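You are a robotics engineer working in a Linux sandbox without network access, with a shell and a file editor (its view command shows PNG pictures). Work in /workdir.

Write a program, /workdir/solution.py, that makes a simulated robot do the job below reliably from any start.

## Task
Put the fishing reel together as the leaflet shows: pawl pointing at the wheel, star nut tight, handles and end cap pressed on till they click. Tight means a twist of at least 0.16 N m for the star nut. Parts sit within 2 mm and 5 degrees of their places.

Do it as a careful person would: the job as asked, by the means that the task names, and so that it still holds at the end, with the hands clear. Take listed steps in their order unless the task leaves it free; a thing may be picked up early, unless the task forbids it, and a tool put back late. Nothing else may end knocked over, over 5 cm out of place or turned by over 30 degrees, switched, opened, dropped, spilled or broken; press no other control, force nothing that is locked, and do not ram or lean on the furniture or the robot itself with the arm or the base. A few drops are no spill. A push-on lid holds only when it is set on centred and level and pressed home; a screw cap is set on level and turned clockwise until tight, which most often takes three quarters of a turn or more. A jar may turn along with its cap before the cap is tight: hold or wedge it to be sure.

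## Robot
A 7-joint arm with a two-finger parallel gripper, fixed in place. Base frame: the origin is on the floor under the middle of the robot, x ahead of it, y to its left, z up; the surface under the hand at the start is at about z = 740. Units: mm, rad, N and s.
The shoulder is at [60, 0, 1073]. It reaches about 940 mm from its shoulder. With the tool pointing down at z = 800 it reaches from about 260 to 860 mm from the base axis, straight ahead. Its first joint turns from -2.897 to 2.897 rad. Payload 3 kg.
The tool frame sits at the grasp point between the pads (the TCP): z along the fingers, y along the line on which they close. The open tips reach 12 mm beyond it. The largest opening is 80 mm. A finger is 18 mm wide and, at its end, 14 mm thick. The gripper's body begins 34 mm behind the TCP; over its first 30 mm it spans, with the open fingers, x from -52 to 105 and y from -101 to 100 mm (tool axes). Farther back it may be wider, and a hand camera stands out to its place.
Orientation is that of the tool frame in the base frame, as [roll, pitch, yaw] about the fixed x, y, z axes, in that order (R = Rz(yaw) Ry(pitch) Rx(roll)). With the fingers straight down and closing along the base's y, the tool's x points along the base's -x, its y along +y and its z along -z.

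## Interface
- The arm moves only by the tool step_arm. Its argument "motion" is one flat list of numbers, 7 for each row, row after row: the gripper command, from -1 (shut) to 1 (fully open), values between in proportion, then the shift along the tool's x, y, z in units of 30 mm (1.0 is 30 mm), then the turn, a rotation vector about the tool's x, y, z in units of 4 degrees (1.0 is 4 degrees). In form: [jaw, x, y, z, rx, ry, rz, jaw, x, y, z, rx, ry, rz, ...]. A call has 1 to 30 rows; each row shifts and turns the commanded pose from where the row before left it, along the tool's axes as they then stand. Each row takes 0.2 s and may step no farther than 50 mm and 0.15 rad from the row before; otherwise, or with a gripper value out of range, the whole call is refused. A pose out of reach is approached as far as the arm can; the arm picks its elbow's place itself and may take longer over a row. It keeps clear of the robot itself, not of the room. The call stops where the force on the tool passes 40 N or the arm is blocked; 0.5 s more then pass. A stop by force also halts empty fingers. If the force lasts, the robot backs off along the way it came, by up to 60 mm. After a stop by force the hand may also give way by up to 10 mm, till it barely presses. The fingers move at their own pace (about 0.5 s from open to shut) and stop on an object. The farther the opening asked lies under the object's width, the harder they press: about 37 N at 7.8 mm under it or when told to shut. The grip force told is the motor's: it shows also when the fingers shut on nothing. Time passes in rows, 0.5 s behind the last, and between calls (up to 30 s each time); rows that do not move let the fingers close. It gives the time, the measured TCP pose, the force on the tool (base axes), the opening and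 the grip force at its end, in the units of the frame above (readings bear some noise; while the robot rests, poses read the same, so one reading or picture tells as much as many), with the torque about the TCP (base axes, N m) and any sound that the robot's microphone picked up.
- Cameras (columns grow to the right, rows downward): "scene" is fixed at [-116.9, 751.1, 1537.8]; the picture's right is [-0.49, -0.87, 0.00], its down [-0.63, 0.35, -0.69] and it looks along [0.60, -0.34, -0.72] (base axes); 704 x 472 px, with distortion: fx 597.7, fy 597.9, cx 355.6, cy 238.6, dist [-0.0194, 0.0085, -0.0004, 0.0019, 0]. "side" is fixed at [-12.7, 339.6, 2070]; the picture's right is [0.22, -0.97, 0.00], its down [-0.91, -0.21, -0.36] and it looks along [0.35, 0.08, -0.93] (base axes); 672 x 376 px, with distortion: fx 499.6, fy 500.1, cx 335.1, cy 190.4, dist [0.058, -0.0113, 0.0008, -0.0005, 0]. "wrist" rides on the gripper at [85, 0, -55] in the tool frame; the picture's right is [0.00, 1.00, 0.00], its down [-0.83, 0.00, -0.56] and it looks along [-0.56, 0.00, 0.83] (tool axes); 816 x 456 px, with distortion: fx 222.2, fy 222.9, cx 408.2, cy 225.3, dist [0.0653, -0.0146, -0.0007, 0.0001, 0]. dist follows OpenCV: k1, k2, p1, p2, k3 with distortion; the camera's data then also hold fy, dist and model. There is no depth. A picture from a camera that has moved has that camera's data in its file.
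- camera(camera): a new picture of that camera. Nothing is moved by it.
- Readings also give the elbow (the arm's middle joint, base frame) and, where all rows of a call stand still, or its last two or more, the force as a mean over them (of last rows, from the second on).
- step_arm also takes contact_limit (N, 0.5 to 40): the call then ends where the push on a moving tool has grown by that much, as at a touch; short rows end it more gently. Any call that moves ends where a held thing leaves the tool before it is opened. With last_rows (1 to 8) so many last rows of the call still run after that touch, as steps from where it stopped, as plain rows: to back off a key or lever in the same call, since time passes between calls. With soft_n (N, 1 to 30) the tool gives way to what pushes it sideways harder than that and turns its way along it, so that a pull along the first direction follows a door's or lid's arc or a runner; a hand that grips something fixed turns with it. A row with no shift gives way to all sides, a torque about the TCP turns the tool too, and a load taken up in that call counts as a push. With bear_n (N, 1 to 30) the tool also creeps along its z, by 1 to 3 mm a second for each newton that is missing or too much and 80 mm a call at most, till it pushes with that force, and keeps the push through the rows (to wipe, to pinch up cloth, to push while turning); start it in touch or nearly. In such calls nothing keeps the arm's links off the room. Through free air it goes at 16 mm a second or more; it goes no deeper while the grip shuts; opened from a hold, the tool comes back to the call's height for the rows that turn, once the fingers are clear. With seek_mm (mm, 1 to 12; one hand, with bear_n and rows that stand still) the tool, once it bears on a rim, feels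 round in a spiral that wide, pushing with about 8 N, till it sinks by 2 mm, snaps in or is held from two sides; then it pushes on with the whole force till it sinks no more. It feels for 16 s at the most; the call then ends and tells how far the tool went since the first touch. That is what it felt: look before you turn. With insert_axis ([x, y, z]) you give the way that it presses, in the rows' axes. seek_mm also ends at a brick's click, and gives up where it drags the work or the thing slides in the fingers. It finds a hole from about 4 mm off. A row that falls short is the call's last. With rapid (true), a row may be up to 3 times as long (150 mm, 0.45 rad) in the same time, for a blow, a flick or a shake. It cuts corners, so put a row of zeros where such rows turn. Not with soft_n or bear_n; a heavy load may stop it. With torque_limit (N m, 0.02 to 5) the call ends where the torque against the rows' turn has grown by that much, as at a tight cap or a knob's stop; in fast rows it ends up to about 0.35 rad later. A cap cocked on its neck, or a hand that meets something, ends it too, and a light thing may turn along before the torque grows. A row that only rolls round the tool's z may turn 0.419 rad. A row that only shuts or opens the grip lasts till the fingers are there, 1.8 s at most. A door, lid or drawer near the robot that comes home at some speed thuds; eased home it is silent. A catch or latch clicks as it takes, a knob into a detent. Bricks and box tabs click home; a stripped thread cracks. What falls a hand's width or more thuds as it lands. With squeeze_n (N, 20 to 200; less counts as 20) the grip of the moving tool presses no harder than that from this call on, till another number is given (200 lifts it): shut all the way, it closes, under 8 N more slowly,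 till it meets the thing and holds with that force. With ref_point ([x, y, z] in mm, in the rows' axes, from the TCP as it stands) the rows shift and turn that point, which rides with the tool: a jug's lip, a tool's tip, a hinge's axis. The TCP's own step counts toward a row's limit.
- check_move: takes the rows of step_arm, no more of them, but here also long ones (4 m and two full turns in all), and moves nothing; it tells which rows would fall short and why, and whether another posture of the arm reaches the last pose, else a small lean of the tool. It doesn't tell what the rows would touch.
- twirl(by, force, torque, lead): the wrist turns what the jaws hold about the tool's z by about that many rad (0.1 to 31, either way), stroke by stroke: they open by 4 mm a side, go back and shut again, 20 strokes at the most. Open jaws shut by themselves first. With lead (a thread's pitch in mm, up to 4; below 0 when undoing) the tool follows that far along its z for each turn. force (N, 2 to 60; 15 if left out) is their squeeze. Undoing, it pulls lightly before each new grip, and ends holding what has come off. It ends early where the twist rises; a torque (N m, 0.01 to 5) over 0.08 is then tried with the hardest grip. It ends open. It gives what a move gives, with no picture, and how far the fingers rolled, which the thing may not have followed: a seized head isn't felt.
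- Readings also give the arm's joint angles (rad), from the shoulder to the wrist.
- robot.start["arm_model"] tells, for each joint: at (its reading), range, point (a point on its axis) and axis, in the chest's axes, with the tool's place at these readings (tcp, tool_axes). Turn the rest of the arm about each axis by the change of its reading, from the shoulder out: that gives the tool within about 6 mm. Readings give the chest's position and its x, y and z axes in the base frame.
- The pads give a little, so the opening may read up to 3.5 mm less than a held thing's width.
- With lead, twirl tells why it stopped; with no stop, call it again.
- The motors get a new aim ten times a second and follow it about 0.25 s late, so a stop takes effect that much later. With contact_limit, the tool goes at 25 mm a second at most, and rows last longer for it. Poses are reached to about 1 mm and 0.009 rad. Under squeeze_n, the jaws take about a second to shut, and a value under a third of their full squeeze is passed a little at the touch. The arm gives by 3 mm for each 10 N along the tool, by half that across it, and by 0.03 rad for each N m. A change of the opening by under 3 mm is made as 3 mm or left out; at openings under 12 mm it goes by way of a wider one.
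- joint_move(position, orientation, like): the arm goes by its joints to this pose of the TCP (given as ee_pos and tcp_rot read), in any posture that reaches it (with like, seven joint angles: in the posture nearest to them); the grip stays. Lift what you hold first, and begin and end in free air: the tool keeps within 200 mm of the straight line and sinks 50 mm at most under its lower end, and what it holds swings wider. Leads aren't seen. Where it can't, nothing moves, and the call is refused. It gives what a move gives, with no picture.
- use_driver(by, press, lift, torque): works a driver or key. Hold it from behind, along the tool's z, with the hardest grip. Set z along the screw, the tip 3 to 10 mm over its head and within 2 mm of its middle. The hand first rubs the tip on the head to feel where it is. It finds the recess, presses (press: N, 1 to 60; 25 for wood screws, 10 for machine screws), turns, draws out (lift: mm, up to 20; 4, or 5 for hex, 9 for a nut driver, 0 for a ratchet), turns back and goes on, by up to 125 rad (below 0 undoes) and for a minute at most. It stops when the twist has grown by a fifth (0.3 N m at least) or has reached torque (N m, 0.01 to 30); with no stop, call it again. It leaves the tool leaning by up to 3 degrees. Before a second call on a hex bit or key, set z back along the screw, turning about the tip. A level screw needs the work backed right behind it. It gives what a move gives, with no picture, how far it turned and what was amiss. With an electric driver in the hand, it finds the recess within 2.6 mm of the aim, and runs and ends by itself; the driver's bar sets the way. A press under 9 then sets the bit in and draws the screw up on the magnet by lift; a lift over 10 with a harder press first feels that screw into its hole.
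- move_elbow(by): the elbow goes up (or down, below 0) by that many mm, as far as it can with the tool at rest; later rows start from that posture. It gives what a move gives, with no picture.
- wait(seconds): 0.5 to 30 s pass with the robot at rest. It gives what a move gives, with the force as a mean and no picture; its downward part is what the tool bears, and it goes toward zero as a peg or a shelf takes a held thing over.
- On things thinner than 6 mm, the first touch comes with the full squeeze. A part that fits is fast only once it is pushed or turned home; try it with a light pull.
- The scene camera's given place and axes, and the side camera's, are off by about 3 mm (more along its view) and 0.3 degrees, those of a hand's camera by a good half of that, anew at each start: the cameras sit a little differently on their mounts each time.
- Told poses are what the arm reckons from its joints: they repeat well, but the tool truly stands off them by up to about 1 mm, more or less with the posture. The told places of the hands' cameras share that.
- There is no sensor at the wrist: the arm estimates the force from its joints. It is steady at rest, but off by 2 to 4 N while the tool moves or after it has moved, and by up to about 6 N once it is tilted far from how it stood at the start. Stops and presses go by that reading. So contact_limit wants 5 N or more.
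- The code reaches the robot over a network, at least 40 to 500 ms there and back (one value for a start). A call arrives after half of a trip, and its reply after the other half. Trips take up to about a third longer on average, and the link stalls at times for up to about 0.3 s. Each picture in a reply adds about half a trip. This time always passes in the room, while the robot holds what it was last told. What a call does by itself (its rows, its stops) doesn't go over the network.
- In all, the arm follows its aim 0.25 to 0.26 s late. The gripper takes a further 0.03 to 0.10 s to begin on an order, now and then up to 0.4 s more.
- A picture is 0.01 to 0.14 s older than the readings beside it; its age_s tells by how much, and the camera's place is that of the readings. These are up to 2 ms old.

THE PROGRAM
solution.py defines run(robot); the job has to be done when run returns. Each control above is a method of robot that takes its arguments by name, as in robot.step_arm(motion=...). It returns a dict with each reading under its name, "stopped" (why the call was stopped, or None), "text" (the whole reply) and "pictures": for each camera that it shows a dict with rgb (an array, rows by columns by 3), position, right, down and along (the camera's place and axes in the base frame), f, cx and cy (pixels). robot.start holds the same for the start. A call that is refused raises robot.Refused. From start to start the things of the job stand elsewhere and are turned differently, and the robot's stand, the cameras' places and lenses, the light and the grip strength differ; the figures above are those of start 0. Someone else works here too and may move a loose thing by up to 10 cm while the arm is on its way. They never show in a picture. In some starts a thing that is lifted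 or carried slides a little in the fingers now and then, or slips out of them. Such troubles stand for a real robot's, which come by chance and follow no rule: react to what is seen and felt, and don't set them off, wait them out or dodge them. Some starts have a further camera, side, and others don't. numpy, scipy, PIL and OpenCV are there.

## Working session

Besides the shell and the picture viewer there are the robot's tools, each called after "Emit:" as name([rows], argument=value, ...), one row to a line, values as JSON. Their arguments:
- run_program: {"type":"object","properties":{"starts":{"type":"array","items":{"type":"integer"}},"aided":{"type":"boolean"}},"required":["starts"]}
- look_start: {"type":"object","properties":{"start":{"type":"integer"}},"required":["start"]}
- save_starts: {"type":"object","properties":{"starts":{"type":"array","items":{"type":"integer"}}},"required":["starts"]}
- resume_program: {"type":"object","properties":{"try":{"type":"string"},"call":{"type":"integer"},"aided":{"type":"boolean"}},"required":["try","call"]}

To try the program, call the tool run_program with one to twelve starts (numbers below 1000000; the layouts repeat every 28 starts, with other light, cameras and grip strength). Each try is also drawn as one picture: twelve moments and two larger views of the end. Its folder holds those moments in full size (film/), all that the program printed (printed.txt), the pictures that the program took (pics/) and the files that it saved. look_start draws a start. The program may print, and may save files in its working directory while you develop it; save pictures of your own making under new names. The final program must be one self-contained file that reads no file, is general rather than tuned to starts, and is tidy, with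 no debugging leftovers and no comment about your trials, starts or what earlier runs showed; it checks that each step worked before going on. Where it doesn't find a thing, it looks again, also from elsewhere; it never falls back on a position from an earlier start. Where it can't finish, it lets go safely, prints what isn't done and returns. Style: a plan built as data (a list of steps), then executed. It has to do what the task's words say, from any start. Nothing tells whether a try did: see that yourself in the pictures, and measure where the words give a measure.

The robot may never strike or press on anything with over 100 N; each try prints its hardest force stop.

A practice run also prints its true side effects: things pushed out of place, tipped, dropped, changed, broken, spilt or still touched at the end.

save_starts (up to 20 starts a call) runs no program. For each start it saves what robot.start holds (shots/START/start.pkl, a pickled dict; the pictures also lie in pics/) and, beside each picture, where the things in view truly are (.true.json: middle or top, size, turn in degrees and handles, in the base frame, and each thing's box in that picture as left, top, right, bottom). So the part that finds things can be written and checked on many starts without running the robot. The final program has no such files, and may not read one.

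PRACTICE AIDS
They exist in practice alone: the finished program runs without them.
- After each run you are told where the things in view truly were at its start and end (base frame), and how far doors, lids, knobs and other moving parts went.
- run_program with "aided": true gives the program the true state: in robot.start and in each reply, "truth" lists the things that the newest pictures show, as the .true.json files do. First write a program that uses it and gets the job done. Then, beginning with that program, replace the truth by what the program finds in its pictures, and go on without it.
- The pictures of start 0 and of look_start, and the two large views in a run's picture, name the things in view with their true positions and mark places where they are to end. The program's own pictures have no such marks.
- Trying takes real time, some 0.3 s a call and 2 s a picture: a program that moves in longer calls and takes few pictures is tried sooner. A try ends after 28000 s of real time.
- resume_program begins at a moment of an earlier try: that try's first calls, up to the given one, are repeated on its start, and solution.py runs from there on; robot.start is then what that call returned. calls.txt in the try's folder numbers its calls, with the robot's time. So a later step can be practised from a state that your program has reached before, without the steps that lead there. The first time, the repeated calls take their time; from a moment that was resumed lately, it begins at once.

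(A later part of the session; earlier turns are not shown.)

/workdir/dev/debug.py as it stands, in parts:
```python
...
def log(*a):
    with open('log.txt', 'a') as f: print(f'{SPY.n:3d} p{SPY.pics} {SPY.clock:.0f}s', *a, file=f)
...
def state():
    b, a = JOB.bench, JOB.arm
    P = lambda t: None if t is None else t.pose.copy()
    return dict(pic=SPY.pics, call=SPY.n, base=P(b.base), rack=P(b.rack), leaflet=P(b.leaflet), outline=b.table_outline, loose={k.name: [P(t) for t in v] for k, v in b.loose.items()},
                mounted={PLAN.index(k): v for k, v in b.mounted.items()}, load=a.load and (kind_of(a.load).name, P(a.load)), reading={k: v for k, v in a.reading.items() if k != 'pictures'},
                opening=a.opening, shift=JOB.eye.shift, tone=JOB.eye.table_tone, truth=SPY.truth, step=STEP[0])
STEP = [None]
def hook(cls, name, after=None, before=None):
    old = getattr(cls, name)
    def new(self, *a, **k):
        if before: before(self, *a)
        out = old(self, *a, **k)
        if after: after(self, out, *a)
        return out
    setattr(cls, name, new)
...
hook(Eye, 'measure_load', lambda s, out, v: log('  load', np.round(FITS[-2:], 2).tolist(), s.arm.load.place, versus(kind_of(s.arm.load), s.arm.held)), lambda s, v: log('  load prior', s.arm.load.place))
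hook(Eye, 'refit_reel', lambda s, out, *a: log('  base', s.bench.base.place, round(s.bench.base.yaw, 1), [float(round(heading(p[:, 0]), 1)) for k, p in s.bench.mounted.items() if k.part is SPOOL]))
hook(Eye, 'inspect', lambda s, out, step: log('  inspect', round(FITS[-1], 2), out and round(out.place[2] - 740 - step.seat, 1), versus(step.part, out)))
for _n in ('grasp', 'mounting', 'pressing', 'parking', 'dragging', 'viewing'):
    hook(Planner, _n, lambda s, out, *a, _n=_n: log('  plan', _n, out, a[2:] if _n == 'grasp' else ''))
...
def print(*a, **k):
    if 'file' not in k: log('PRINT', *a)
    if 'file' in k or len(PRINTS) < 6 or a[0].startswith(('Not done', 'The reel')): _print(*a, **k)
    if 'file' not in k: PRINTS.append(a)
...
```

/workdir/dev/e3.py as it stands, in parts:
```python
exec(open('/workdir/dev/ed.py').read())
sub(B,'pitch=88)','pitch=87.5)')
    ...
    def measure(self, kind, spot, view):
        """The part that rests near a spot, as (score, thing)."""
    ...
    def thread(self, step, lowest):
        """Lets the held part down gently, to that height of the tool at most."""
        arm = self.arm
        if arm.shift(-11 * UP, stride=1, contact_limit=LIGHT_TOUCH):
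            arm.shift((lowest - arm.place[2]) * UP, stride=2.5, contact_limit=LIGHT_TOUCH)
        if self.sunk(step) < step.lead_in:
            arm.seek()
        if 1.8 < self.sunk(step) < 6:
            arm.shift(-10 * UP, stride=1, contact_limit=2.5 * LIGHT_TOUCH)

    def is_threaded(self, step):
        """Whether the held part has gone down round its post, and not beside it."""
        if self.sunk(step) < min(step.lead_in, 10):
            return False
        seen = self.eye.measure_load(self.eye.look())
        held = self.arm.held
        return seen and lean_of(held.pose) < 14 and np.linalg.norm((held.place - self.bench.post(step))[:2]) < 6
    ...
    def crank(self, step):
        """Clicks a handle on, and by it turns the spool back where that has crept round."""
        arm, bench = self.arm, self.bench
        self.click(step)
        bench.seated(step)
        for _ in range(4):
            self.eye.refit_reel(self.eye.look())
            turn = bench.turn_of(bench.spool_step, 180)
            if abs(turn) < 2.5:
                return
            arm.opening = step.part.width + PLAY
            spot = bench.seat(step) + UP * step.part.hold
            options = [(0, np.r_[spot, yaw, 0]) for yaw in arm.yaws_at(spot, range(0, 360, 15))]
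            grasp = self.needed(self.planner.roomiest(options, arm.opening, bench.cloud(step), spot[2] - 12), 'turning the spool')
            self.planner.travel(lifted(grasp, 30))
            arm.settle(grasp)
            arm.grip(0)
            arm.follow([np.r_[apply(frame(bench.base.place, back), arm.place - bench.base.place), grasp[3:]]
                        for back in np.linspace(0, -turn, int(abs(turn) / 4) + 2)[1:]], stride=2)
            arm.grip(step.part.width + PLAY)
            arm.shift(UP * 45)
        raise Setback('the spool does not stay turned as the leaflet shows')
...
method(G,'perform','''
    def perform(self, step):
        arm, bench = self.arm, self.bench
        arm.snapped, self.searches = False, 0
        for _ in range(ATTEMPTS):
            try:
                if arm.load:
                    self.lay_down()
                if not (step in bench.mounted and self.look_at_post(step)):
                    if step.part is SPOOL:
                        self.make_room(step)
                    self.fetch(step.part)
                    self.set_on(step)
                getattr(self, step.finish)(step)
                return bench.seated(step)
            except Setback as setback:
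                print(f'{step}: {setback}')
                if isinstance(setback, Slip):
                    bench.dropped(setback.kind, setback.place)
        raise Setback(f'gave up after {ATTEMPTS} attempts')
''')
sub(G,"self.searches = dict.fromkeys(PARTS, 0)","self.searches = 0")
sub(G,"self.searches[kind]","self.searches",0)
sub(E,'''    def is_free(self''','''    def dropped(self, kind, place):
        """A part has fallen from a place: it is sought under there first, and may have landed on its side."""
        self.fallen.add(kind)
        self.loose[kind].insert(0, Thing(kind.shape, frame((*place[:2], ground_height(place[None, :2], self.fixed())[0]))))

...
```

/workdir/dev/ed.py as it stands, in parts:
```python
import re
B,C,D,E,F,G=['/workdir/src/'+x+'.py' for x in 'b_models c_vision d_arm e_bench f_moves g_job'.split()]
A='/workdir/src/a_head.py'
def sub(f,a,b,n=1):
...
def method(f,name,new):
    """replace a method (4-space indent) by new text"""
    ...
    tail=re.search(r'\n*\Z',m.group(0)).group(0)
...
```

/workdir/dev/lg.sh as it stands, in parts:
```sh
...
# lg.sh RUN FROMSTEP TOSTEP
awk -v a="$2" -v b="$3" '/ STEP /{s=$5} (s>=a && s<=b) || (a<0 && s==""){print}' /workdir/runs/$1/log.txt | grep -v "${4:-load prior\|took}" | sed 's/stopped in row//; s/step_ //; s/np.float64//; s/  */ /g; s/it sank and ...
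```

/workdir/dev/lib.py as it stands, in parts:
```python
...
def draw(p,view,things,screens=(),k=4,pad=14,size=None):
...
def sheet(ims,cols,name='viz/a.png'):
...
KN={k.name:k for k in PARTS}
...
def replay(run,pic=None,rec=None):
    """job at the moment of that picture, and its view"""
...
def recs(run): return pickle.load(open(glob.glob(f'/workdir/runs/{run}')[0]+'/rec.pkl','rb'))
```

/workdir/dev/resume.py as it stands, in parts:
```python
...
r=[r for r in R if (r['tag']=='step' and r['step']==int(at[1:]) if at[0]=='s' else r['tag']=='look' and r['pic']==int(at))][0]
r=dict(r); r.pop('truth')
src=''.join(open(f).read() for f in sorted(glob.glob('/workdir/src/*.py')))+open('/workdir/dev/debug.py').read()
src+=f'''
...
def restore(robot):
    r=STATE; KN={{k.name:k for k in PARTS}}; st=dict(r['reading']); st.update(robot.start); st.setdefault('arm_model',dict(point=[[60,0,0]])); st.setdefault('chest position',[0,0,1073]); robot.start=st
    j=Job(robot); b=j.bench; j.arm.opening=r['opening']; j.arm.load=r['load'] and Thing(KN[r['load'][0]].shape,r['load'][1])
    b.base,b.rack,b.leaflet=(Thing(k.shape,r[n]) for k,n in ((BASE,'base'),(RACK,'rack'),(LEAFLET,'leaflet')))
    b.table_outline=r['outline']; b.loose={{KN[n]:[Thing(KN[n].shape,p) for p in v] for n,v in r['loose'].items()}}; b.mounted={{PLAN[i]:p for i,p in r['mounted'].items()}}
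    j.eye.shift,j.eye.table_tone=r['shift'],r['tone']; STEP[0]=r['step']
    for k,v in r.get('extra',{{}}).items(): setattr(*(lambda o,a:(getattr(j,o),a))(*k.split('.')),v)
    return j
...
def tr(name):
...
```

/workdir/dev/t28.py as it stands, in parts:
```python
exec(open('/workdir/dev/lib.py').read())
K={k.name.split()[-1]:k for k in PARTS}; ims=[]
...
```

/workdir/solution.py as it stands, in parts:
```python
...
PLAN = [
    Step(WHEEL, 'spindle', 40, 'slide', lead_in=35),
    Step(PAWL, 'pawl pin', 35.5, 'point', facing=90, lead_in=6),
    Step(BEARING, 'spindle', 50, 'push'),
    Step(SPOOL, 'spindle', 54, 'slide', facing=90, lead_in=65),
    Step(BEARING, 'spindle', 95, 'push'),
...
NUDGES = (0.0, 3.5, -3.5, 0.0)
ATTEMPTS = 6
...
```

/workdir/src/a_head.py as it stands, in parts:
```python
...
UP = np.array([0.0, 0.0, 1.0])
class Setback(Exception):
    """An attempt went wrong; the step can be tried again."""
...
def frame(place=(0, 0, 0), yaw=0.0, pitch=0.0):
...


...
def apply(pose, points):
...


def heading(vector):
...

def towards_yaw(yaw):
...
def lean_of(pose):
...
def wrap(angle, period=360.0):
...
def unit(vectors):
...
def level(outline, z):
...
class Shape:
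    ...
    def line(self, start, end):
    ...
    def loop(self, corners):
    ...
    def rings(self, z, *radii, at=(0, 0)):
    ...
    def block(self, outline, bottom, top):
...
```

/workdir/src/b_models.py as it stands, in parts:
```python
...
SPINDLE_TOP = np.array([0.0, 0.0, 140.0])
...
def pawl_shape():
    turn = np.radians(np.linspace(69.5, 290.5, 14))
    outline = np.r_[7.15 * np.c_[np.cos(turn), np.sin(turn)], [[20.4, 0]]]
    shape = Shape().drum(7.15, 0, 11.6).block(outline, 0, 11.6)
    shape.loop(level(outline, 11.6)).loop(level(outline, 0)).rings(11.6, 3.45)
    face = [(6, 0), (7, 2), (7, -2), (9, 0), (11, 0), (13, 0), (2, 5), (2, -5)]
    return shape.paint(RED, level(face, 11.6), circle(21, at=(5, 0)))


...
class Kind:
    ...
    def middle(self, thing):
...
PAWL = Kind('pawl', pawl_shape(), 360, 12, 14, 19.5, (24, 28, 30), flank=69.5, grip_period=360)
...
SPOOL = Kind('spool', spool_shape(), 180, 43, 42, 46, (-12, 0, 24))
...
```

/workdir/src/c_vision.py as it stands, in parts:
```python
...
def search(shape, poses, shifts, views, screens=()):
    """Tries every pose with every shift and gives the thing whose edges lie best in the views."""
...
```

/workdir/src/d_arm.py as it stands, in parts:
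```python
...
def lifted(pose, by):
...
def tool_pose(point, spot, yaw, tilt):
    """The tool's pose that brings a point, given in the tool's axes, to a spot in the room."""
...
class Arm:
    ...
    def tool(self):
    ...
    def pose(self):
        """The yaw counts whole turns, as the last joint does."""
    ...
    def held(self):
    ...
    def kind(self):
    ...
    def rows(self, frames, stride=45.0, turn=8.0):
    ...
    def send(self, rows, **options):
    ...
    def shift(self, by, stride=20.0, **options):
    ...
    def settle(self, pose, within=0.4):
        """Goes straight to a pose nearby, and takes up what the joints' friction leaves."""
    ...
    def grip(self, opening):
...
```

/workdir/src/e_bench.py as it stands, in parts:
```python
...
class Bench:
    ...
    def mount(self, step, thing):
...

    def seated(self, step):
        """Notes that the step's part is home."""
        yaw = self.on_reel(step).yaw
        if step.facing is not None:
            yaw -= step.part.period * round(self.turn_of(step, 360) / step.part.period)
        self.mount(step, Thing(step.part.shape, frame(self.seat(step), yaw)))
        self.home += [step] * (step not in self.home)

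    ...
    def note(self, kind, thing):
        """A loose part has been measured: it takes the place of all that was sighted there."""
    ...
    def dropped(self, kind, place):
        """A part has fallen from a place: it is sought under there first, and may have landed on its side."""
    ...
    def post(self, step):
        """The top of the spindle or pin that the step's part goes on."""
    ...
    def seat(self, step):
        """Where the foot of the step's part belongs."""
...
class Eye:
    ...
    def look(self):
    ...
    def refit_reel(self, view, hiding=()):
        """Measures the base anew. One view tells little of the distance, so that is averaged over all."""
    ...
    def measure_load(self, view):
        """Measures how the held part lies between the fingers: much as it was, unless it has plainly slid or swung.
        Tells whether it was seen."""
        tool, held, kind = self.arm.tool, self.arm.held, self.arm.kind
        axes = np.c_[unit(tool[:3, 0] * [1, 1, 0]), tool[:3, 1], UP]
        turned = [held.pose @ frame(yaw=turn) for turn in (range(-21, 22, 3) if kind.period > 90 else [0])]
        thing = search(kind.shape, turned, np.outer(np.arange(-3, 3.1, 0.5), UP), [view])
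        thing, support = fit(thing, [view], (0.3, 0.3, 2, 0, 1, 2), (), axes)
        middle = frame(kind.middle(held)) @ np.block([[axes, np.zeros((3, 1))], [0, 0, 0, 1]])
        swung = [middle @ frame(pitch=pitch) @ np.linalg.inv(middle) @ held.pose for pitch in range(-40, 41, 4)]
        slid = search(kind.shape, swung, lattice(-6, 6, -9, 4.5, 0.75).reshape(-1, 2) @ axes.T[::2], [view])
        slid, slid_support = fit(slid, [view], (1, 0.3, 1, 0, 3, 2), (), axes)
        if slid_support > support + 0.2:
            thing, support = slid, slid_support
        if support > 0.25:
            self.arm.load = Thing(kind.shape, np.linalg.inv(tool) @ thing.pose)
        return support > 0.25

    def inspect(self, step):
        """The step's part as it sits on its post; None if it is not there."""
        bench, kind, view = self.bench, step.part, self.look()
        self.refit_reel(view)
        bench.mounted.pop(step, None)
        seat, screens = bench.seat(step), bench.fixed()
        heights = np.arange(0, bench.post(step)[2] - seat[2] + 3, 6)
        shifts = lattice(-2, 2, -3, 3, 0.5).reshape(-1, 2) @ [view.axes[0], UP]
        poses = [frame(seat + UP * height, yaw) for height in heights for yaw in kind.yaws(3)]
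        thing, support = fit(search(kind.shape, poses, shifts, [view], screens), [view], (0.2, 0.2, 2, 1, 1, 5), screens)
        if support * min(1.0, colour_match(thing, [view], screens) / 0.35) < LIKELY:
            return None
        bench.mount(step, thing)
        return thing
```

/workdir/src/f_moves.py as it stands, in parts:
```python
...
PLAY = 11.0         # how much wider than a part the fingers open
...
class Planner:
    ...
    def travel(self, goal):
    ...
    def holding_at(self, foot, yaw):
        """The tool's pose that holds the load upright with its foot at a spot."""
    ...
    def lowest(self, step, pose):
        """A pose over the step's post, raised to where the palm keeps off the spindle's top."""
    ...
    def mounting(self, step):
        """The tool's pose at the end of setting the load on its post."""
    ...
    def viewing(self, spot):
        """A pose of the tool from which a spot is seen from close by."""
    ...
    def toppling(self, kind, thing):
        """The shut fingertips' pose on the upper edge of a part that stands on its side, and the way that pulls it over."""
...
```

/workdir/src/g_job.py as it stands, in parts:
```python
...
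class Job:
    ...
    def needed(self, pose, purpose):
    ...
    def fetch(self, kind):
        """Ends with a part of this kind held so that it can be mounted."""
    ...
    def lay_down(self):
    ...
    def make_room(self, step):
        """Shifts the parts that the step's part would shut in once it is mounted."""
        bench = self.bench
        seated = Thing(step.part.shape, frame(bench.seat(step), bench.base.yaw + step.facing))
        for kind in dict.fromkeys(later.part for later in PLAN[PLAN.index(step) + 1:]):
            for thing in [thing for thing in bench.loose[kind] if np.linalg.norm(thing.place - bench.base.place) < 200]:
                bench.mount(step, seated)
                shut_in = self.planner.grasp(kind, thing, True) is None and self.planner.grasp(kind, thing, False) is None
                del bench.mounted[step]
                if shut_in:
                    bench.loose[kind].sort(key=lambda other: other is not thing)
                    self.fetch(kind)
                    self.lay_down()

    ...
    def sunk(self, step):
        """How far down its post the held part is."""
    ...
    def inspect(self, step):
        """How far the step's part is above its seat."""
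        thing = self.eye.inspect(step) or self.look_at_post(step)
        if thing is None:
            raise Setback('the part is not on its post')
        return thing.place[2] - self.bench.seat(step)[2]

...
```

```bash
cd /workdir/dev && cat > e4.py <<'E'
exec(open('/workdir/dev/ed.py').read())
method(G,'perform','''
    def perform(self, step):
        """Carries out one step. stray: a part that has left the hand, and the place near which it must be."""
        arm, bench, stray = self.arm, self.bench, None
        self.searches = 0
        for _ in range(ATTEMPTS):
            try:
                if arm.load:
                    self.lay_down()
                if not (stray and self.look_at_post(step)):
                    if stray:
                        bench.dropped(*stray)
                    stray = None
                    if step.part is SPOOL:
                        self.make_room(step)
                    self.fetch(step.part)
                    self.set_on(step)
                    stray = step.part, bench.post(step)
                getattr(self, step.finish)(step)
                return bench.seated(step)
            except Setback as setback:
                print(f'{step}: {setback}')
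                if isinstance(setback, Slip):
                    stray = setback.kind, setback.place
        raise Setback(f'gave up after {ATTEMPTS} attempts')
''')
method(G,'set_on','''
    def line_up(self, step):
        """Holds the part upright over its post and measures both; gives the tool's yaw for setting it on."""
        arm, bench, planner = self.arm, self.bench, self.planner
        for _ in range(3):
            yaw = self.needed(planner.mounting(step), f'setting the {step}')[3]
            planner.travel(planner.holding_at(bench.post(step) + 22 * UP, yaw))
            view = self.eye.look()
            if not self.eye.measure_load(view) or lean_of(arm.held.pose) > 25:
                break
            self.eye.refit_reel(view, [arm.held])
            if lean_of(arm.held.pose) < 5:
                return yaw
        raise Setback('the part has swung round between the fingers')

    def set_on(self, step):
        """Lowers the held part onto its post and lets it go."""
        arm, bench, planner = self.arm, self.bench, self.planner
        for nudge in NUDGES:
            yaw = self.line_up(step)
            arm.settle(planner.holding_at(bench.post(step) + nudge * towards_yaw(yaw) + 5 * UP, yaw))
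            self.thread(step, planner.lowest(step, planner.holding_at(bench.seat(step) - 2 * UP, yaw))[2])
            if arm.snapped or self.is_threaded(step):
                bench.mount(step, arm.held)
                arm.grip(step.part.width + PLAY)
                arm.shift(UP * 35)
                return
            arm.shift(UP * (self.sunk(step) + 15), stride=5)
        raise Setback('the part does not go on')
''')
sub(G,'''        """Lets the held part down gently, to that height of the tool at most."""
        arm = self.arm
''','''        """Lets the held part down gently, to that height of the tool at most. Where it lands, the hole is felt for."""
        arm = self.arm
        arm.snapped = False
''')
sub(G,'''            self.eye.refit_reel(self.eye.look())
            turn =''','''            self.eye.refit_reel(self.look_at(apply(bench.base.pose, SPINDLE_TOP)))
            turn =''')
method(G,'look_at_post','''
    def look_at(self, spot):
        self.arm.opening = 60.0
        self.planner.travel(self.needed(self.planner.viewing(spot + UP), 'looking at the reel'))
        return self.eye.look()

    def look_at_post(self, step):
        return self.eye.inspect(step, self.look_at(self.bench.post(step)))
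''')
sub(G,"self.eye.inspect(step) or","self.eye.inspect(step, self.eye.look()) or")
sub(E,'''    def inspect(self, step):''','''    def inspect(self, step, view):''')
sub(E,'''        bench, kind, view = self.bench, step.part, self.look()
        self.refit_reel(view)
        bench.mounted.pop(step, None)
''','''        bench, kind = self.bench, step.part
        self.refit_reel(view)
        bench.unmount(step)
''')
sub(E,'''    def seated(self''','''    def unmount(self, step):
        self.mounted.pop(step, None)
        self.home = [other for other in self.home if other is not step]

    def seated(self''')
sub(G,"                del bench.mounted[step]\n","                bench.unmount(step)\n")
sub(E,'''        turned = [held.pose @ frame(yaw=turn) for turn in (range(-21, 22, 3) if kind.period > 90 else [0])]
        thing = search(kind.shape, turned, np.outer''','''        thing = search(kind.shape, [held.pose], np.outer''')
sub(E,'''        middle = frame(kind.middle(held)) @ np.block([[axes, np.zeros((3, 1))], [0, 0, 0, 1]])
''','''        middle = frame(kind.middle(held), self.arm.pose[3])
''')
D_='/workdir/dev/debug.py'
sub(D_,"hook(Eye, 'inspect', lambda s, out, step:","hook(Eye, 'inspect', lambda s, out, step, v:")
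sub(D_,"'parking', 'dragging',","'parking', 'dragging', 'toppling',")
sub(D_,"step=STEP[0])","step=STEP[0], home=[PLAN.index(k) for k in b.home], fallen=[k.name for k in b.fallen], fits=JOB.eye.base_fits)")
sub(D_,"""[float(round(heading(p[:, 0]), 1)) for k, p in s.bench.mounted.items() if k.part is SPOOL]))""","""[float(round(heading(p[:, 0]), 1)) for k, p in s.bench.mounted.items() if k.part is SPOOL], [round(wrap(t['yaw'] - s.bench.base.yaw - 90, 180) + 90) for t in SPY.truth if t['name'].endswith('spool') and s.bench.spool_step]))""")
sub('/workdir/dev/lib.py',"    j.eye.shift,j.eye.table_tone=r['shift'],r['tone']\n","    j.eye.shift,j.eye.table_tone=r['shift'],r['tone']; b.home=[PLAN[i] for i in r.get('home',range(r['step'] or 0))]; b.fallen={KN[n] for n in r.get('fallen',[])}; j.eye.base_fits=r.get('fits',3)\n")
sub('/workdir/dev/resume.py',"STEP[0]=r['step']","STEP[0]=r['step']; b.home=[PLAN[i] for i in r.get('home',range(r['step'] or 0))]; b.fallen={{KN[n] for n in r.get('fallen',[])}}; j.eye.base_fits=r.get('fits',3)")
E
python3 e4.py; cat > t29.py <<'E'
from lib import *
ims=[]
for pic in (18,22,25):
    j,v=replay('025_start44',pic); j.bench.fallen={PAWL}; j.bench.loose[PAWL]=[]; t0=time.time()
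    q,th=j.eye.measure(PAWL,np.array([519,371,746.]),v); print(q,th.place,lean_of(th.pose),heading(th.pose[:3,2]),time.time()-t0,[t for t in j.r['truth'] if 'pawl' in t['name']][0]['centre']); ims.append(draw(v.p,v,[th],[],size=300))
    j.bench.note(PAWL,th); j.arm.opening=0; print(j.planner.toppling(PAWL,th))
sheet(ims,3)
E
python3 t29.py
```

```text
0.7699115044247787 [526.15 371.13 747.14] 87.5089445679983 -154.61478866254515 0.48545145988464355 [517.0, 376.0, 745.0]
(array([512.5 , 362.58, 767.92,  40.39,  -8.  ]), array([-13.01,  -6.17,   0.  ]))
0.6991150442477876 [526.14 371.58 747.14] 87.49952948718786 -152.6600721135983 0.48049330711364746 [517.0, 376.0, 745.0]
(array([512.79, 362.57, 767.92,  42.34,  -8.  ]), array([-12.79,  -6.61,   0.  ]))
0.4718803367489495 [525.21 370.93 747.14] 87.51110668307521 -152.45892693714754 0.4881174564361572 [517.0, 376.0, 745.0]
(array([511.9 , 361.87, 767.92,  42.54,  -8.  ]), array([-12.77,  -6.66,   0.  ]))
```

View /workdir/viz/a.png

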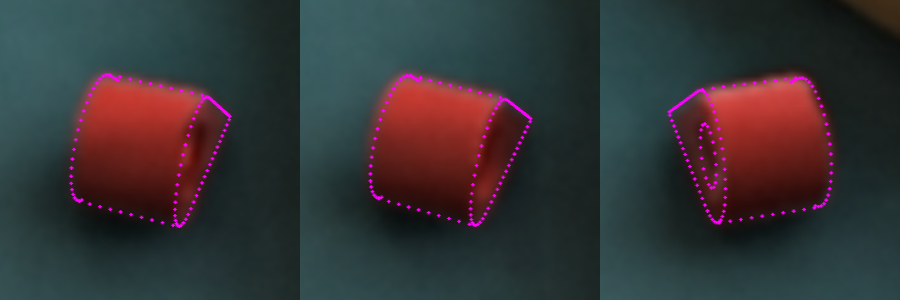

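```bash
cd /workdir && cat > dev/x2.py <<'E'
def experiment(j):
    j.bench.loose[PAWL]=[]; j.bench.dropped(PAWL,np.array([507,382,830.]))
    j.perform(PLAN[1]); print(tr('pawl'))
E
python3 dev/resume.py 025_start44 18 dev/x2.py
```

```text
call 77
```

Emit:
resume_program(try="025_start44", call=77, aided=true)

```text
start 44: the program ran to its end; ended at 602 s after 242 calls; force stops 0; side effects: none; picture: runs/026_start44/film.png
truly, at the start (base frame, mm): toothed click wheel middle [392.0, 452.0, 745.0], turned 148.0 degrees; ball bearing middle [429.0, 688.0, 758.0], turned -46.0 degrees; wooden spool middle [781.0, 274.0, 763.0], turned 63.0 degrees; ball bearing middle [495.0, 622.0, 759.0], turned -45.0 degrees; leather drag washer middle [463.0, 660.0, 757.0], turned -46.0 degrees; black drag collar middle [385.0, 598.0, 744.0], turned -163.0 degrees; red pawl middle [475.0, 425.0, 746.0], turned 114.0 degrees; star nut middle [295.0, 429.0, 746.0], turned 59.0 degrees; brass end cap middle [646.0, 240.0, 749.0], turned -43.0 degrees; cream handle middle [666.0, 180.0, 751.0], turned -59.0 degrees; cream handle middle [547.0, 152.0, 751.0], turned 107.0 degrees
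truly, at the end (base frame, mm): toothed click wheel middle [587.0, 474.0, 785.0], turned 128.0 degrees; ball bearing middle [429.0, 688.0, 758.0], turned -46.0 degrees; wooden spool middle [781.0, 274.0, 763.0], turned 63.0 degrees; ball bearing middle [495.0, 622.0, 759.0], turned -45.0 degrees; leather drag washer middle [463.0, 660.0, 757.0], turned -46.0 degrees; black drag collar middle [385.0, 598.0, 744.0], turned -163.0 degrees; red pawl middle [522.0, 381.0, 745.0], turned -106.0 degrees; star nut middle [295.0, 429.0, 746.0], turned 59.0 degrees; brass end cap middle [646.0, 240.0, 749.0], turned -43.0 degrees; cream handle middle [666.0, 180.0, 751.0], turned -59.0 degrees; cream handle middle [547.0, 152.0, 751.0], turned 107.0 degrees
pawl on the pawl pin: no pawl could be taken
pawl on the pawl pin: the arm was stopped on its way
pawl on the pawl pin: the arm was stopped on its way
pawl on the pawl pin: the arm was stopped on its way
pawl on the pawl pin: the arm was stopped on its way
pawl on the pawl pin: the arm was stopped on its way
Traceback (most recent call last):
  File "solution.py", line 1726, in run
    try: _run(SPY)
         ~~~~^^^^^
  File "solution.py", line 1740, in _run
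    def _run(robot): experiment(restore(robot))
                     ~~~~~~~~~~^^^^^^^^^^^^^^^^
  File "solution.py", line 1745, in experiment
    j.perform(PLAN[1]); print(tr('pawl'))
    ~~~~~~~~~^^^^^^^^^
  File "solution.py", line 1688, in new
    out = old(self, *a, **k)
  File "solution.py", line 1615, in perform
    raise Setback(f'gave up after {ATTEMPTS} attempts')
<run_path>.Setback: gave up after 6 attempts

clock 602.1 real 270 cpu 41
```

```bash
cd /workdir && sed 's/stopped in row//; s/step_ //; s/np.float64//g; s/  */ /g' runs/026_start44/log.txt | cut -c1-150 | (head -24; echo ...; tail -14); grep -n "text\|stopped" runs/026_start44/calls.txt | head -3; sed -n 80,90p runs/026_start44/calls.txt | cut -c1-200
```

```text
 0 p0 0s STEP 1 pawl on the pawl pin
 1 p0 0s plan grasp [507. 382. 759.5 0. 28. ] (True,)
 3 p1 164s measure pawl 0.42 [521.6 365.6 745.1] lean 88 ERR [ 4.6 -10.4 0.1] tilt 90 dyaw -89
 3 p1 164s measure pawl 0.42 [521.6 365.6 745.1] lean 88 ERR [ 4.6 -10.4 0.1] tilt 90 dyaw -89
 3 p1 164s plan grasp None (True,)
 3 p1 164s plan grasp None (False,)
 4 p1 164s plan toppling (array([509.6, 365.9, 767.9, 29.4, -8. ]), array([-12.6, -7.1, -0. ])) 
 7 p1 173s [508.6 366. 767.1] F [ 0. 0.1 -0.4] w 0.0 10: TOUCH 
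 9 p1 176s plan grasp None (True,)
 9 p1 176s plan grasp None (False,)
 10 p1 176s plan viewing [506. 363.8 792.4 30. 0. ] 
 12 p2 179s measure pawl 0.05 [509.7 370.2 746. ] lean 0 ERR [-10.3 -5.8 1. ] tilt 90 dyaw 18.1 yaw 66
 12 p2 179s measure pawl 0.49 [518.5 373.9 746. ] lean 0 ERR [-1.5 -2.1 1. ] tilt 90 dyaw 28.9 yaw 66
 12 p2 179s plan grasp None (True,)
 13 p2 179s plan grasp [523.5 369.7 759.5 -40.1 4. ] (False,)
 15 p3 185s measure pawl 0.43 [520. 375.8 745.1] lean 88 ERR [-0. -0.2 0.1] tilt 90 dyaw 90
 15 p3 185s measure pawl 0.43 [520. 375.8 745.1] lean 88 ERR [ 0. -0.2 0.1] tilt 90 dyaw 90
 15 p3 185s plan grasp None (True,)
 15 p3 185s plan grasp None (False,)
 16 p3 185s plan toppling (array([513.6, 364.8, 767.9, 35.7, -8. ]), array([-13.5, -5.1, 0. ])) 
 20 p3 196s [513.5 364.7 767. ] F [0.9 0.6 0.4] w 0.0 10: TOUCH 
 22 p3 200s plan grasp None (True,)
 22 p3 200s plan grasp None (False,)
 23 p3 200s plan viewing [508.8 365. 792.4 30. 0. ] 
...
218 p40 554s PRINT pawl on the pawl pin: the arm was stopped on its way
224 p43 564s sight {'pawl': [[521.0, 374.0, 739.0]]}
225 p43 564s plan grasp [520.5 374.4 758.7 92.2 28. ] (True,)
227 p44 570s measure pawl 0.66 [521.6 379.1 745.1] lean 88 ERR [ 0.6 -1.9 0.1] tilt 90 dyaw 89
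227 p44 570s plan grasp None (True,)
227 p44 570s plan grasp None (False,)
228 p44 570s plan toppling (array([509.9, 374. , 767.9, -0.4, -8. ]), array([-13.9, 3.8, 0. ])) 
234 p44 585s plan grasp None (True,)
234 p44 585s plan grasp None (False,)
235 p44 585s plan viewing [506.2 377. 792.4 30. 0. ] 
237 p45 588s measure pawl 0.29 [519.9 379.4 746. ] lean 0 ERR [-2.1 -1.6 1. ] tilt 90 dyaw 18.5 yaw 29
237 p45 588s measure pawl 0.29 [520.1 379.6 746. ] lean 0 ERR [-1.9 -1.4 1. ] tilt 90 dyaw 19.8 yaw 29
242 p47 602s [ 280.4 226.5 1029.8] F [2.2 0.7 0. ] w 25.0 ["out of reach, approached as far as the arm can: row 3 (row 3: the arm would meet the robot
242 p47 602s PRINT pawl on the pawl pin: the arm was stopped on its way
80 164.7 s camera
81 166.3 s check_move
82 169.1 s step_arm
83 170.3 s step_arm
84 173.3 s step_arm
85 175.2 s step_arm
86 176.4 s step_arm
87 176.9 s check_move
88 179.0 s step_arm
89 179.3 s camera
90 181.1 s check_move
```

```bash
cd /workdir && grep "out of reach\|PRINT" runs/026_start44/log.txt | cut -c1-330; cd dev; cat > t30.py <<'E'
from lib import *
ims=[]
for pic in (1,2,3,4,44,45):
    r=[r for r in recs('026_start44') if r['tag']=='look' and r['pic']==pic][0]; r['pic']=pic
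    fs=sorted(glob.glob('/workdir/runs/026_start44/pics/*_wrist.png')); r['pic']=len(fs)-47+pic-1
    j,v=replay('026_start44',rec=r); j.bench.loose[PAWL]=[]; c=np.array([t for t in r['truth'] if 'pawl' in t['name']][0]['centre']); log=[]
    oc=colour_match
    import lib
    lib.colour_match=lambda th,*a:(log.append((round(lean_of(th.pose)),round(oc(th,*a),2))),log[-1][1])[1]
    q,th=j.eye.measure(PAWL,c,v); lib.colour_match=oc; print(q,log); ims.append(draw(v.p,v,[th],[],size=250))
sheet(ims,6)
E
python3 t30.py
```

```text
107 p15 341s PRINT pawl on the pawl pin: no pawl could be taken
147 p21 412s    step_ [ 279.4  226.6 1029.2] F [0.2 1.5 0.7] w 25.0  ["out of reach, approached as far as the arm can: row 3 (row 3: the arm would meet the robot's body; short by 34.0 mm and 0.087 rad)"] 
147 p21 412s PRINT pawl on the pawl pin: the arm was stopped on its way
170 p27 458s    step_ [ 267.5  374.7 1031.1] F [-0.4  2.  -0.7] w 25.0  ["out of reach, approached as far as the arm can: row 6 (row 6: the arm would meet the robot's body; short by 4.0 mm and 0.017 rad)"] 
170 p27 458s PRINT pawl on the pawl pin: the arm was stopped on its way
195 p34 507s    step_ [ 278.   226.  1029.7] F [ 0.7  1.  -1.6] w 25.0  ["out of reach, approached as far as the arm can: row 3 (row 3: the arm would meet the robot's body; short by 34.0 mm and 0.087 rad)"] 
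195 p34 507s PRINT pawl on the pawl pin: the arm was stopped on its way
218 p40 554s    step_ [ 265.7  376.3 1029.9] F [ 1.5  0.3 -1.3] w 25.0  ["out of reach, approached as far as the arm can: row 7 (row 7: the arm would meet the robot's body; short by 33.0 mm and 0.07 rad)"] 
218 p40 554s PRINT pawl on the pawl pin: the arm was stopped on its way
242 p47 602s    step_ [ 280.4  226.5 1029.8] F [2.2 0.7 0. ] w 25.0  ["out of reach, approached as far as the arm can: row 3 (row 3: the arm would meet the robot's body; short by 34.0 mm and 0.087 rad)"] 
242 p47 602s PRINT pawl on the pawl pin: the arm was stopped on its way
0.416 [(0, np.float64(0.7)), (88, np.float64(0.64)), (88, np.float64(0.15))]
0.5 [(0, np.float64(0.51)), (88, np.float64(0.8)), (88, np.float64(0.04))]
0.4380952380952382 [(0, np.float64(0.88)), (87, np.float64(0.81)), (88, np.float64(0.28))]
0.432 [(0, np.float64(0.58)), (87, np.float64(0.83)), (88, np.float64(0.04))]
0.6517857142857143 [(0, np.float64(0.66)), (88, np.float64(0.7)), (87, np.float64(0.16))]
0.3023255813953488 [(0, np.float64(0.73)), (88, np.float64(0.06)), (88, np.float64(0.07))]
```

View /workdir/viz/a.png

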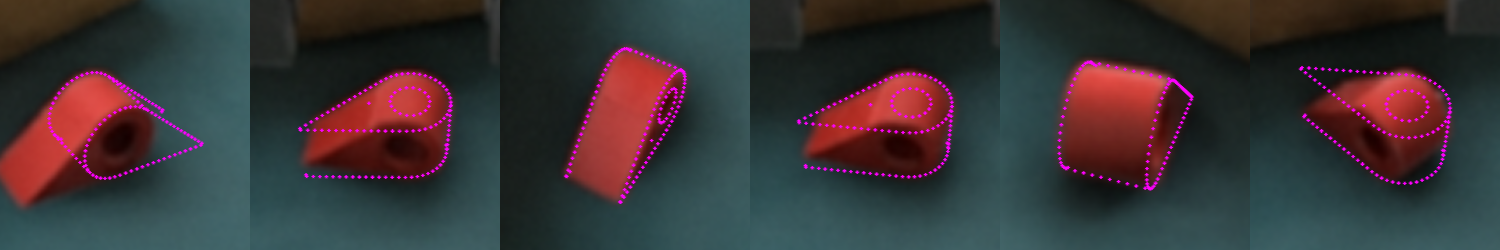

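```bash
cd /workdir && cat > dev/e5.py <<'E'
exec(open('/workdir/dev/ed.py').read())
sub(B,"shape.loop(level(outline, 11.6)).loop(level(outline, 0)).rings(11.6, 3.45)","shape.loop(level(outline, 11.6)).loop(level(outline, 0)).rings(11.6, 3.45).rings(0, 3.45).line((20.4, 0, 0), (20.4, 0, 11.6))")
E
python3 dev/e5.py; (cd dev; python3 t30.py); cat > dev/x3.py <<'E'
def experiment(j):
    arm,b,pl=j.arm,j.bench,j.planner; b.loose[PAWL]=[]; b.fallen={PAWL}
    th=j.eye.measure(PAWL,np.array([519,371,746.]),j.eye.look())[1]; b.note(PAWL,th); arm.opening=0
    side=unit(th.pose[:3,2]*[1,1,0]); mid=PAWL.middle(th); yaw=heading(-side); print(mid,side,yaw)
    for h,stride in ((12.3,1),(11,1),(12,8)):
        p=tool_pose([-9,0,12],np.r_[(mid-side*10)[:2],740+h],yaw+180,0) if 0 else tool_pose([9,0,12],np.r_[(mid-side*10)[:2],740+h],yaw,0)
        pl.travel(lifted(p,12)); arm.settle(p); z=arm.place
        arm.shift(side*14,stride=stride); z2=arm.place; arm.shift(UP*30); t=tr('pawl'); print(h,stride,z,z2,t)
        if t[0][2]<20: break
        th=j.eye.measure(PAWL,np.array(t[0][0]),j.eye.look())[1]; b.note(PAWL,th); s=unit(th.pose[:3,2]*[1,1,0]); side=s*np.sign(s@side); mid=PAWL.middle(th); yaw=heading(-side)
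E
python3 dev/resume.py 025_start44 18 dev/x3.py
```

```text
0.38562091503267976 [(0, np.float64(0.69)), (88, np.float64(0.67)), (88, np.float64(0.15))]
0.5153374233128835 [(0, np.float64(0.51)), (88, np.float64(0.8)), (88, np.float64(0.04))]
0.4647058823529413 [(0, np.float64(0.88)), (87, np.float64(0.87)), (88, np.float64(0.28))]
0.46835443037974683 [(0, np.float64(0.58)), (87, np.float64(0.83)), (88, np.float64(0.04))]
0.5954198473282443 [(0, np.float64(0.66)), (88, np.float64(0.7)), (87, np.float64(0.73))]
0.28776978417266186 [(0, np.float64(0.73)), (88, np.float64(0.06)), (88, np.float64(0.06))]
call 77
```

Emit:
resume_program(try="025_start44", call=77, aided=true)

```text
start 44: the program ran to its end; ended at 196 s after 23 calls; force stops 0; side effects: none; picture: runs/027_start44/film.png
truly, at the start (base frame, mm): toothed click wheel middle [392.0, 452.0, 745.0], turned 148.0 degrees; ball bearing middle [429.0, 688.0, 758.0], turned -46.0 degrees; wooden spool middle [781.0, 274.0, 763.0], turned 63.0 degrees; ball bearing middle [495.0, 622.0, 759.0], turned -45.0 degrees; leather drag washer middle [463.0, 660.0, 757.0], turned -46.0 degrees; black drag collar middle [385.0, 598.0, 744.0], turned -163.0 degrees; red pawl middle [475.0, 425.0, 746.0], turned 114.0 degrees; star nut middle [295.0, 429.0, 746.0], turned 59.0 degrees; brass end cap middle [646.0, 240.0, 749.0], turned -43.0 degrees; cream handle middle [666.0, 180.0, 751.0], turned -59.0 degrees; cream handle middle [547.0, 152.0, 751.0], turned 107.0 degrees
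truly, at the end (base frame, mm): toothed click wheel middle [587.0, 474.0, 785.0], turned 128.0 degrees; ball bearing middle [429.0, 688.0, 758.0], turned -46.0 degrees; wooden spool middle [781.0, 274.0, 763.0], turned 63.0 degrees; ball bearing middle [495.0, 622.0, 759.0], turned -45.0 degrees; leather drag washer middle [463.0, 660.0, 757.0], turned -46.0 degrees; black drag collar middle [385.0, 598.0, 744.0], turned -163.0 degrees; red pawl middle [491.0, 369.0, 745.0], turned -75.0 degrees; star nut middle [295.0, 429.0, 746.0], turned 59.0 degrees; brass end cap middle [646.0, 240.0, 749.0], turned -43.0 degrees; cream handle middle [666.0, 180.0, 751.0], turned -59.0 degrees; cream handle middle [547.0, 152.0, 751.0], turned 107.0 degrees; reel leaflet middle [720.0, 662.0, 873.0], turned -52.0 degrees
[520.6 368.7 747.4] [-0.9 -0.4  0. ] 25.90247632173918
12.3 1 [538.  376.7 764.3] [524.9 370.6 764.4] [([508.0, 372.0, 745.0], -66.0, 90)]
11 1 [523.4 380.6 762.6] [514.3 370.2 763.1] [([500.0, 364.0, 745.0], -71.0, 90)]
12 8 [519.8 349.6 763.7] [507.1 355.3 764.2] [([491.0, 369.0, 745.0], -75.0, 90)]
clock 194.4 real 20 cpu 3
```

```bash
cd /workdir && cat > dev/x3.py <<'E'
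def experiment(j):
    arm,b,pl=j.arm,j.bench,j.planner; b.loose[PAWL]=[]; b.fallen={PAWL}; arm.opening=0; spot=np.array([519,371,746.]); side=np.array([-.9,-.4,0])
    for over,tilt,bear,stride in TRIALS:
        t=tr('pawl')[0]; 
        if t[2]<20: break
        spot=np.array(t[0]); pl.travel(np.r_[spot+UP*60,heading(-side)+80,0])
        th=j.eye.measure(PAWL,spot,j.eye.look())[1]; b.note(PAWL,th); s=unit(th.pose[:3,2]*[1,1,0]); side=s*np.sign(s@side); mid=PAWL.middle(th); yaw=heading(-side)
        p=tool_pose([-9,0,12],np.r_[(mid+side*(5.8-over))[:2],754.3],yaw,-tilt)
        pl.travel(lifted(p,8)); arm.settle(lifted(p,5)); arm.shift(-9*UP,stride=1,contact_limit=6); z=arm.place-p[:3]; t1=tr('pawl')
        arm.send(arm.rows([frame(side*14)@arm.tool],stride),bear_n=bear,insert_axis=(-UP@arm.tool[:3,:3]).tolist())
        z2=arm.place-p[:3]; t2=tr('pawl'); arm.shift(UP*30); print(over,tilt,round(lean_of(th.pose)),mid,t,'touch',z,t1,'drawn',z2,t2,tr('pawl'))
TRIALS=[(4.5,20,6,1.5),(6,20,6,1.5),(3.5,30,6,1.5),(5,20,3,1.5)]
E
python3 dev/resume.py 025_start44 18 dev/x3.py
```

```text
call 77
```

Emit:
resume_program(try="025_start44", call=77, aided=true)

```text
start 44: the program ran to its end; ended at 250 s after 55 calls; force stops 0; side effects: none; picture: runs/028_start44/film.png
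truly, at the start (base frame, mm): toothed click wheel middle [392.0, 452.0, 745.0], turned 148.0 degrees; ball bearing middle [429.0, 688.0, 758.0], turned -46.0 degrees; wooden spool middle [781.0, 274.0, 763.0], turned 63.0 degrees; ball bearing middle [495.0, 622.0, 759.0], turned -45.0 degrees; leather drag washer middle [463.0, 660.0, 757.0], turned -46.0 degrees; black drag collar middle [385.0, 598.0, 744.0], turned -163.0 degrees; red pawl middle [475.0, 425.0, 746.0], turned 114.0 degrees; star nut middle [295.0, 429.0, 746.0], turned 59.0 degrees; brass end cap middle [646.0, 240.0, 749.0], turned -43.0 degrees; cream handle middle [666.0, 180.0, 751.0], turned -59.0 degrees; cream handle middle [547.0, 152.0, 751.0], turned 107.0 degrees
truly, at the end (base frame, mm): toothed click wheel middle [587.0, 474.0, 785.0], turned 128.0 degrees; ball bearing middle [429.0, 688.0, 758.0], turned -46.0 degrees; wooden spool middle [781.0, 274.0, 763.0], turned 63.0 degrees; ball bearing middle [495.0, 622.0, 759.0], turned -45.0 degrees; leather drag washer middle [463.0, 660.0, 757.0], turned -46.0 degrees; black drag collar middle [385.0, 598.0, 744.0], turned -163.0 degrees; red pawl middle [520.0, 378.0, 745.0], turned -74.0 degrees; star nut middle [295.0, 429.0, 746.0], turned 59.0 degrees; brass end cap middle [646.0, 240.0, 749.0], turned -43.0 degrees; cream handle middle [666.0, 180.0, 751.0], turned -59.0 degrees; cream handle middle [547.0, 152.0, 751.0], turned 107.0 degrees; reel leaflet middle [720.0, 662.0, 873.0], turned -52.0 degrees
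4.5 20 88 [519.7 368.6 747.4] ([517.0, 376.0, 745.0], -62.0, 90) touch [ 0.2  0.  -0.8] [([517.0, 376.0, 745.0], -62.0, 90)] drawn [-12.   -6.4 -10.6] [([521.0, 378.0, 745.0], -66.0, 90)] [([521.0, 378.0, 745.0], -66.0, 90)]
6 20 88 [522.8 370.5 747.4] ([521.0, 378.0, 745.0], -66.0, 90) touch [ 0.3 -0.  -0.7] [([521.0, 378.0, 745.0], -66.0, 90)] drawn [-13.2  -4.3  -5.5] [([520.0, 378.0, 745.0], -70.0, 90)] [([520.0, 378.0, 745.0], -70.0, 90)]
3.5 30 88 [521.5 370.3 747.4] ([520.0, 378.0, 745.0], -70.0, 90) touch [ 0.4 -0.4 -0.7] [([520.0, 378.0, 745.0], -70.0, 90)] drawn [-11.6  -4.6 -13.1] [([520.0, 378.0, 745.0], -72.0, 90)] [([520.0, 378.0, 745.0], -72.0, 90)]
5 20 88 [521.9 370.4 747.4] ([520.0, 378.0, 745.0], -72.0, 90) touch [ 0.5  0.  -0.5] [([520.0, 378.0, 745.0], -72.0, 90)] drawn [-13.3  -4.2  -6.7] [([520.0, 378.0, 745.0], -74.0, 90)] [([520.0, 378.0, 745.0], -74.0, 90)]
clock 249.0 real 52 cpu 3
```

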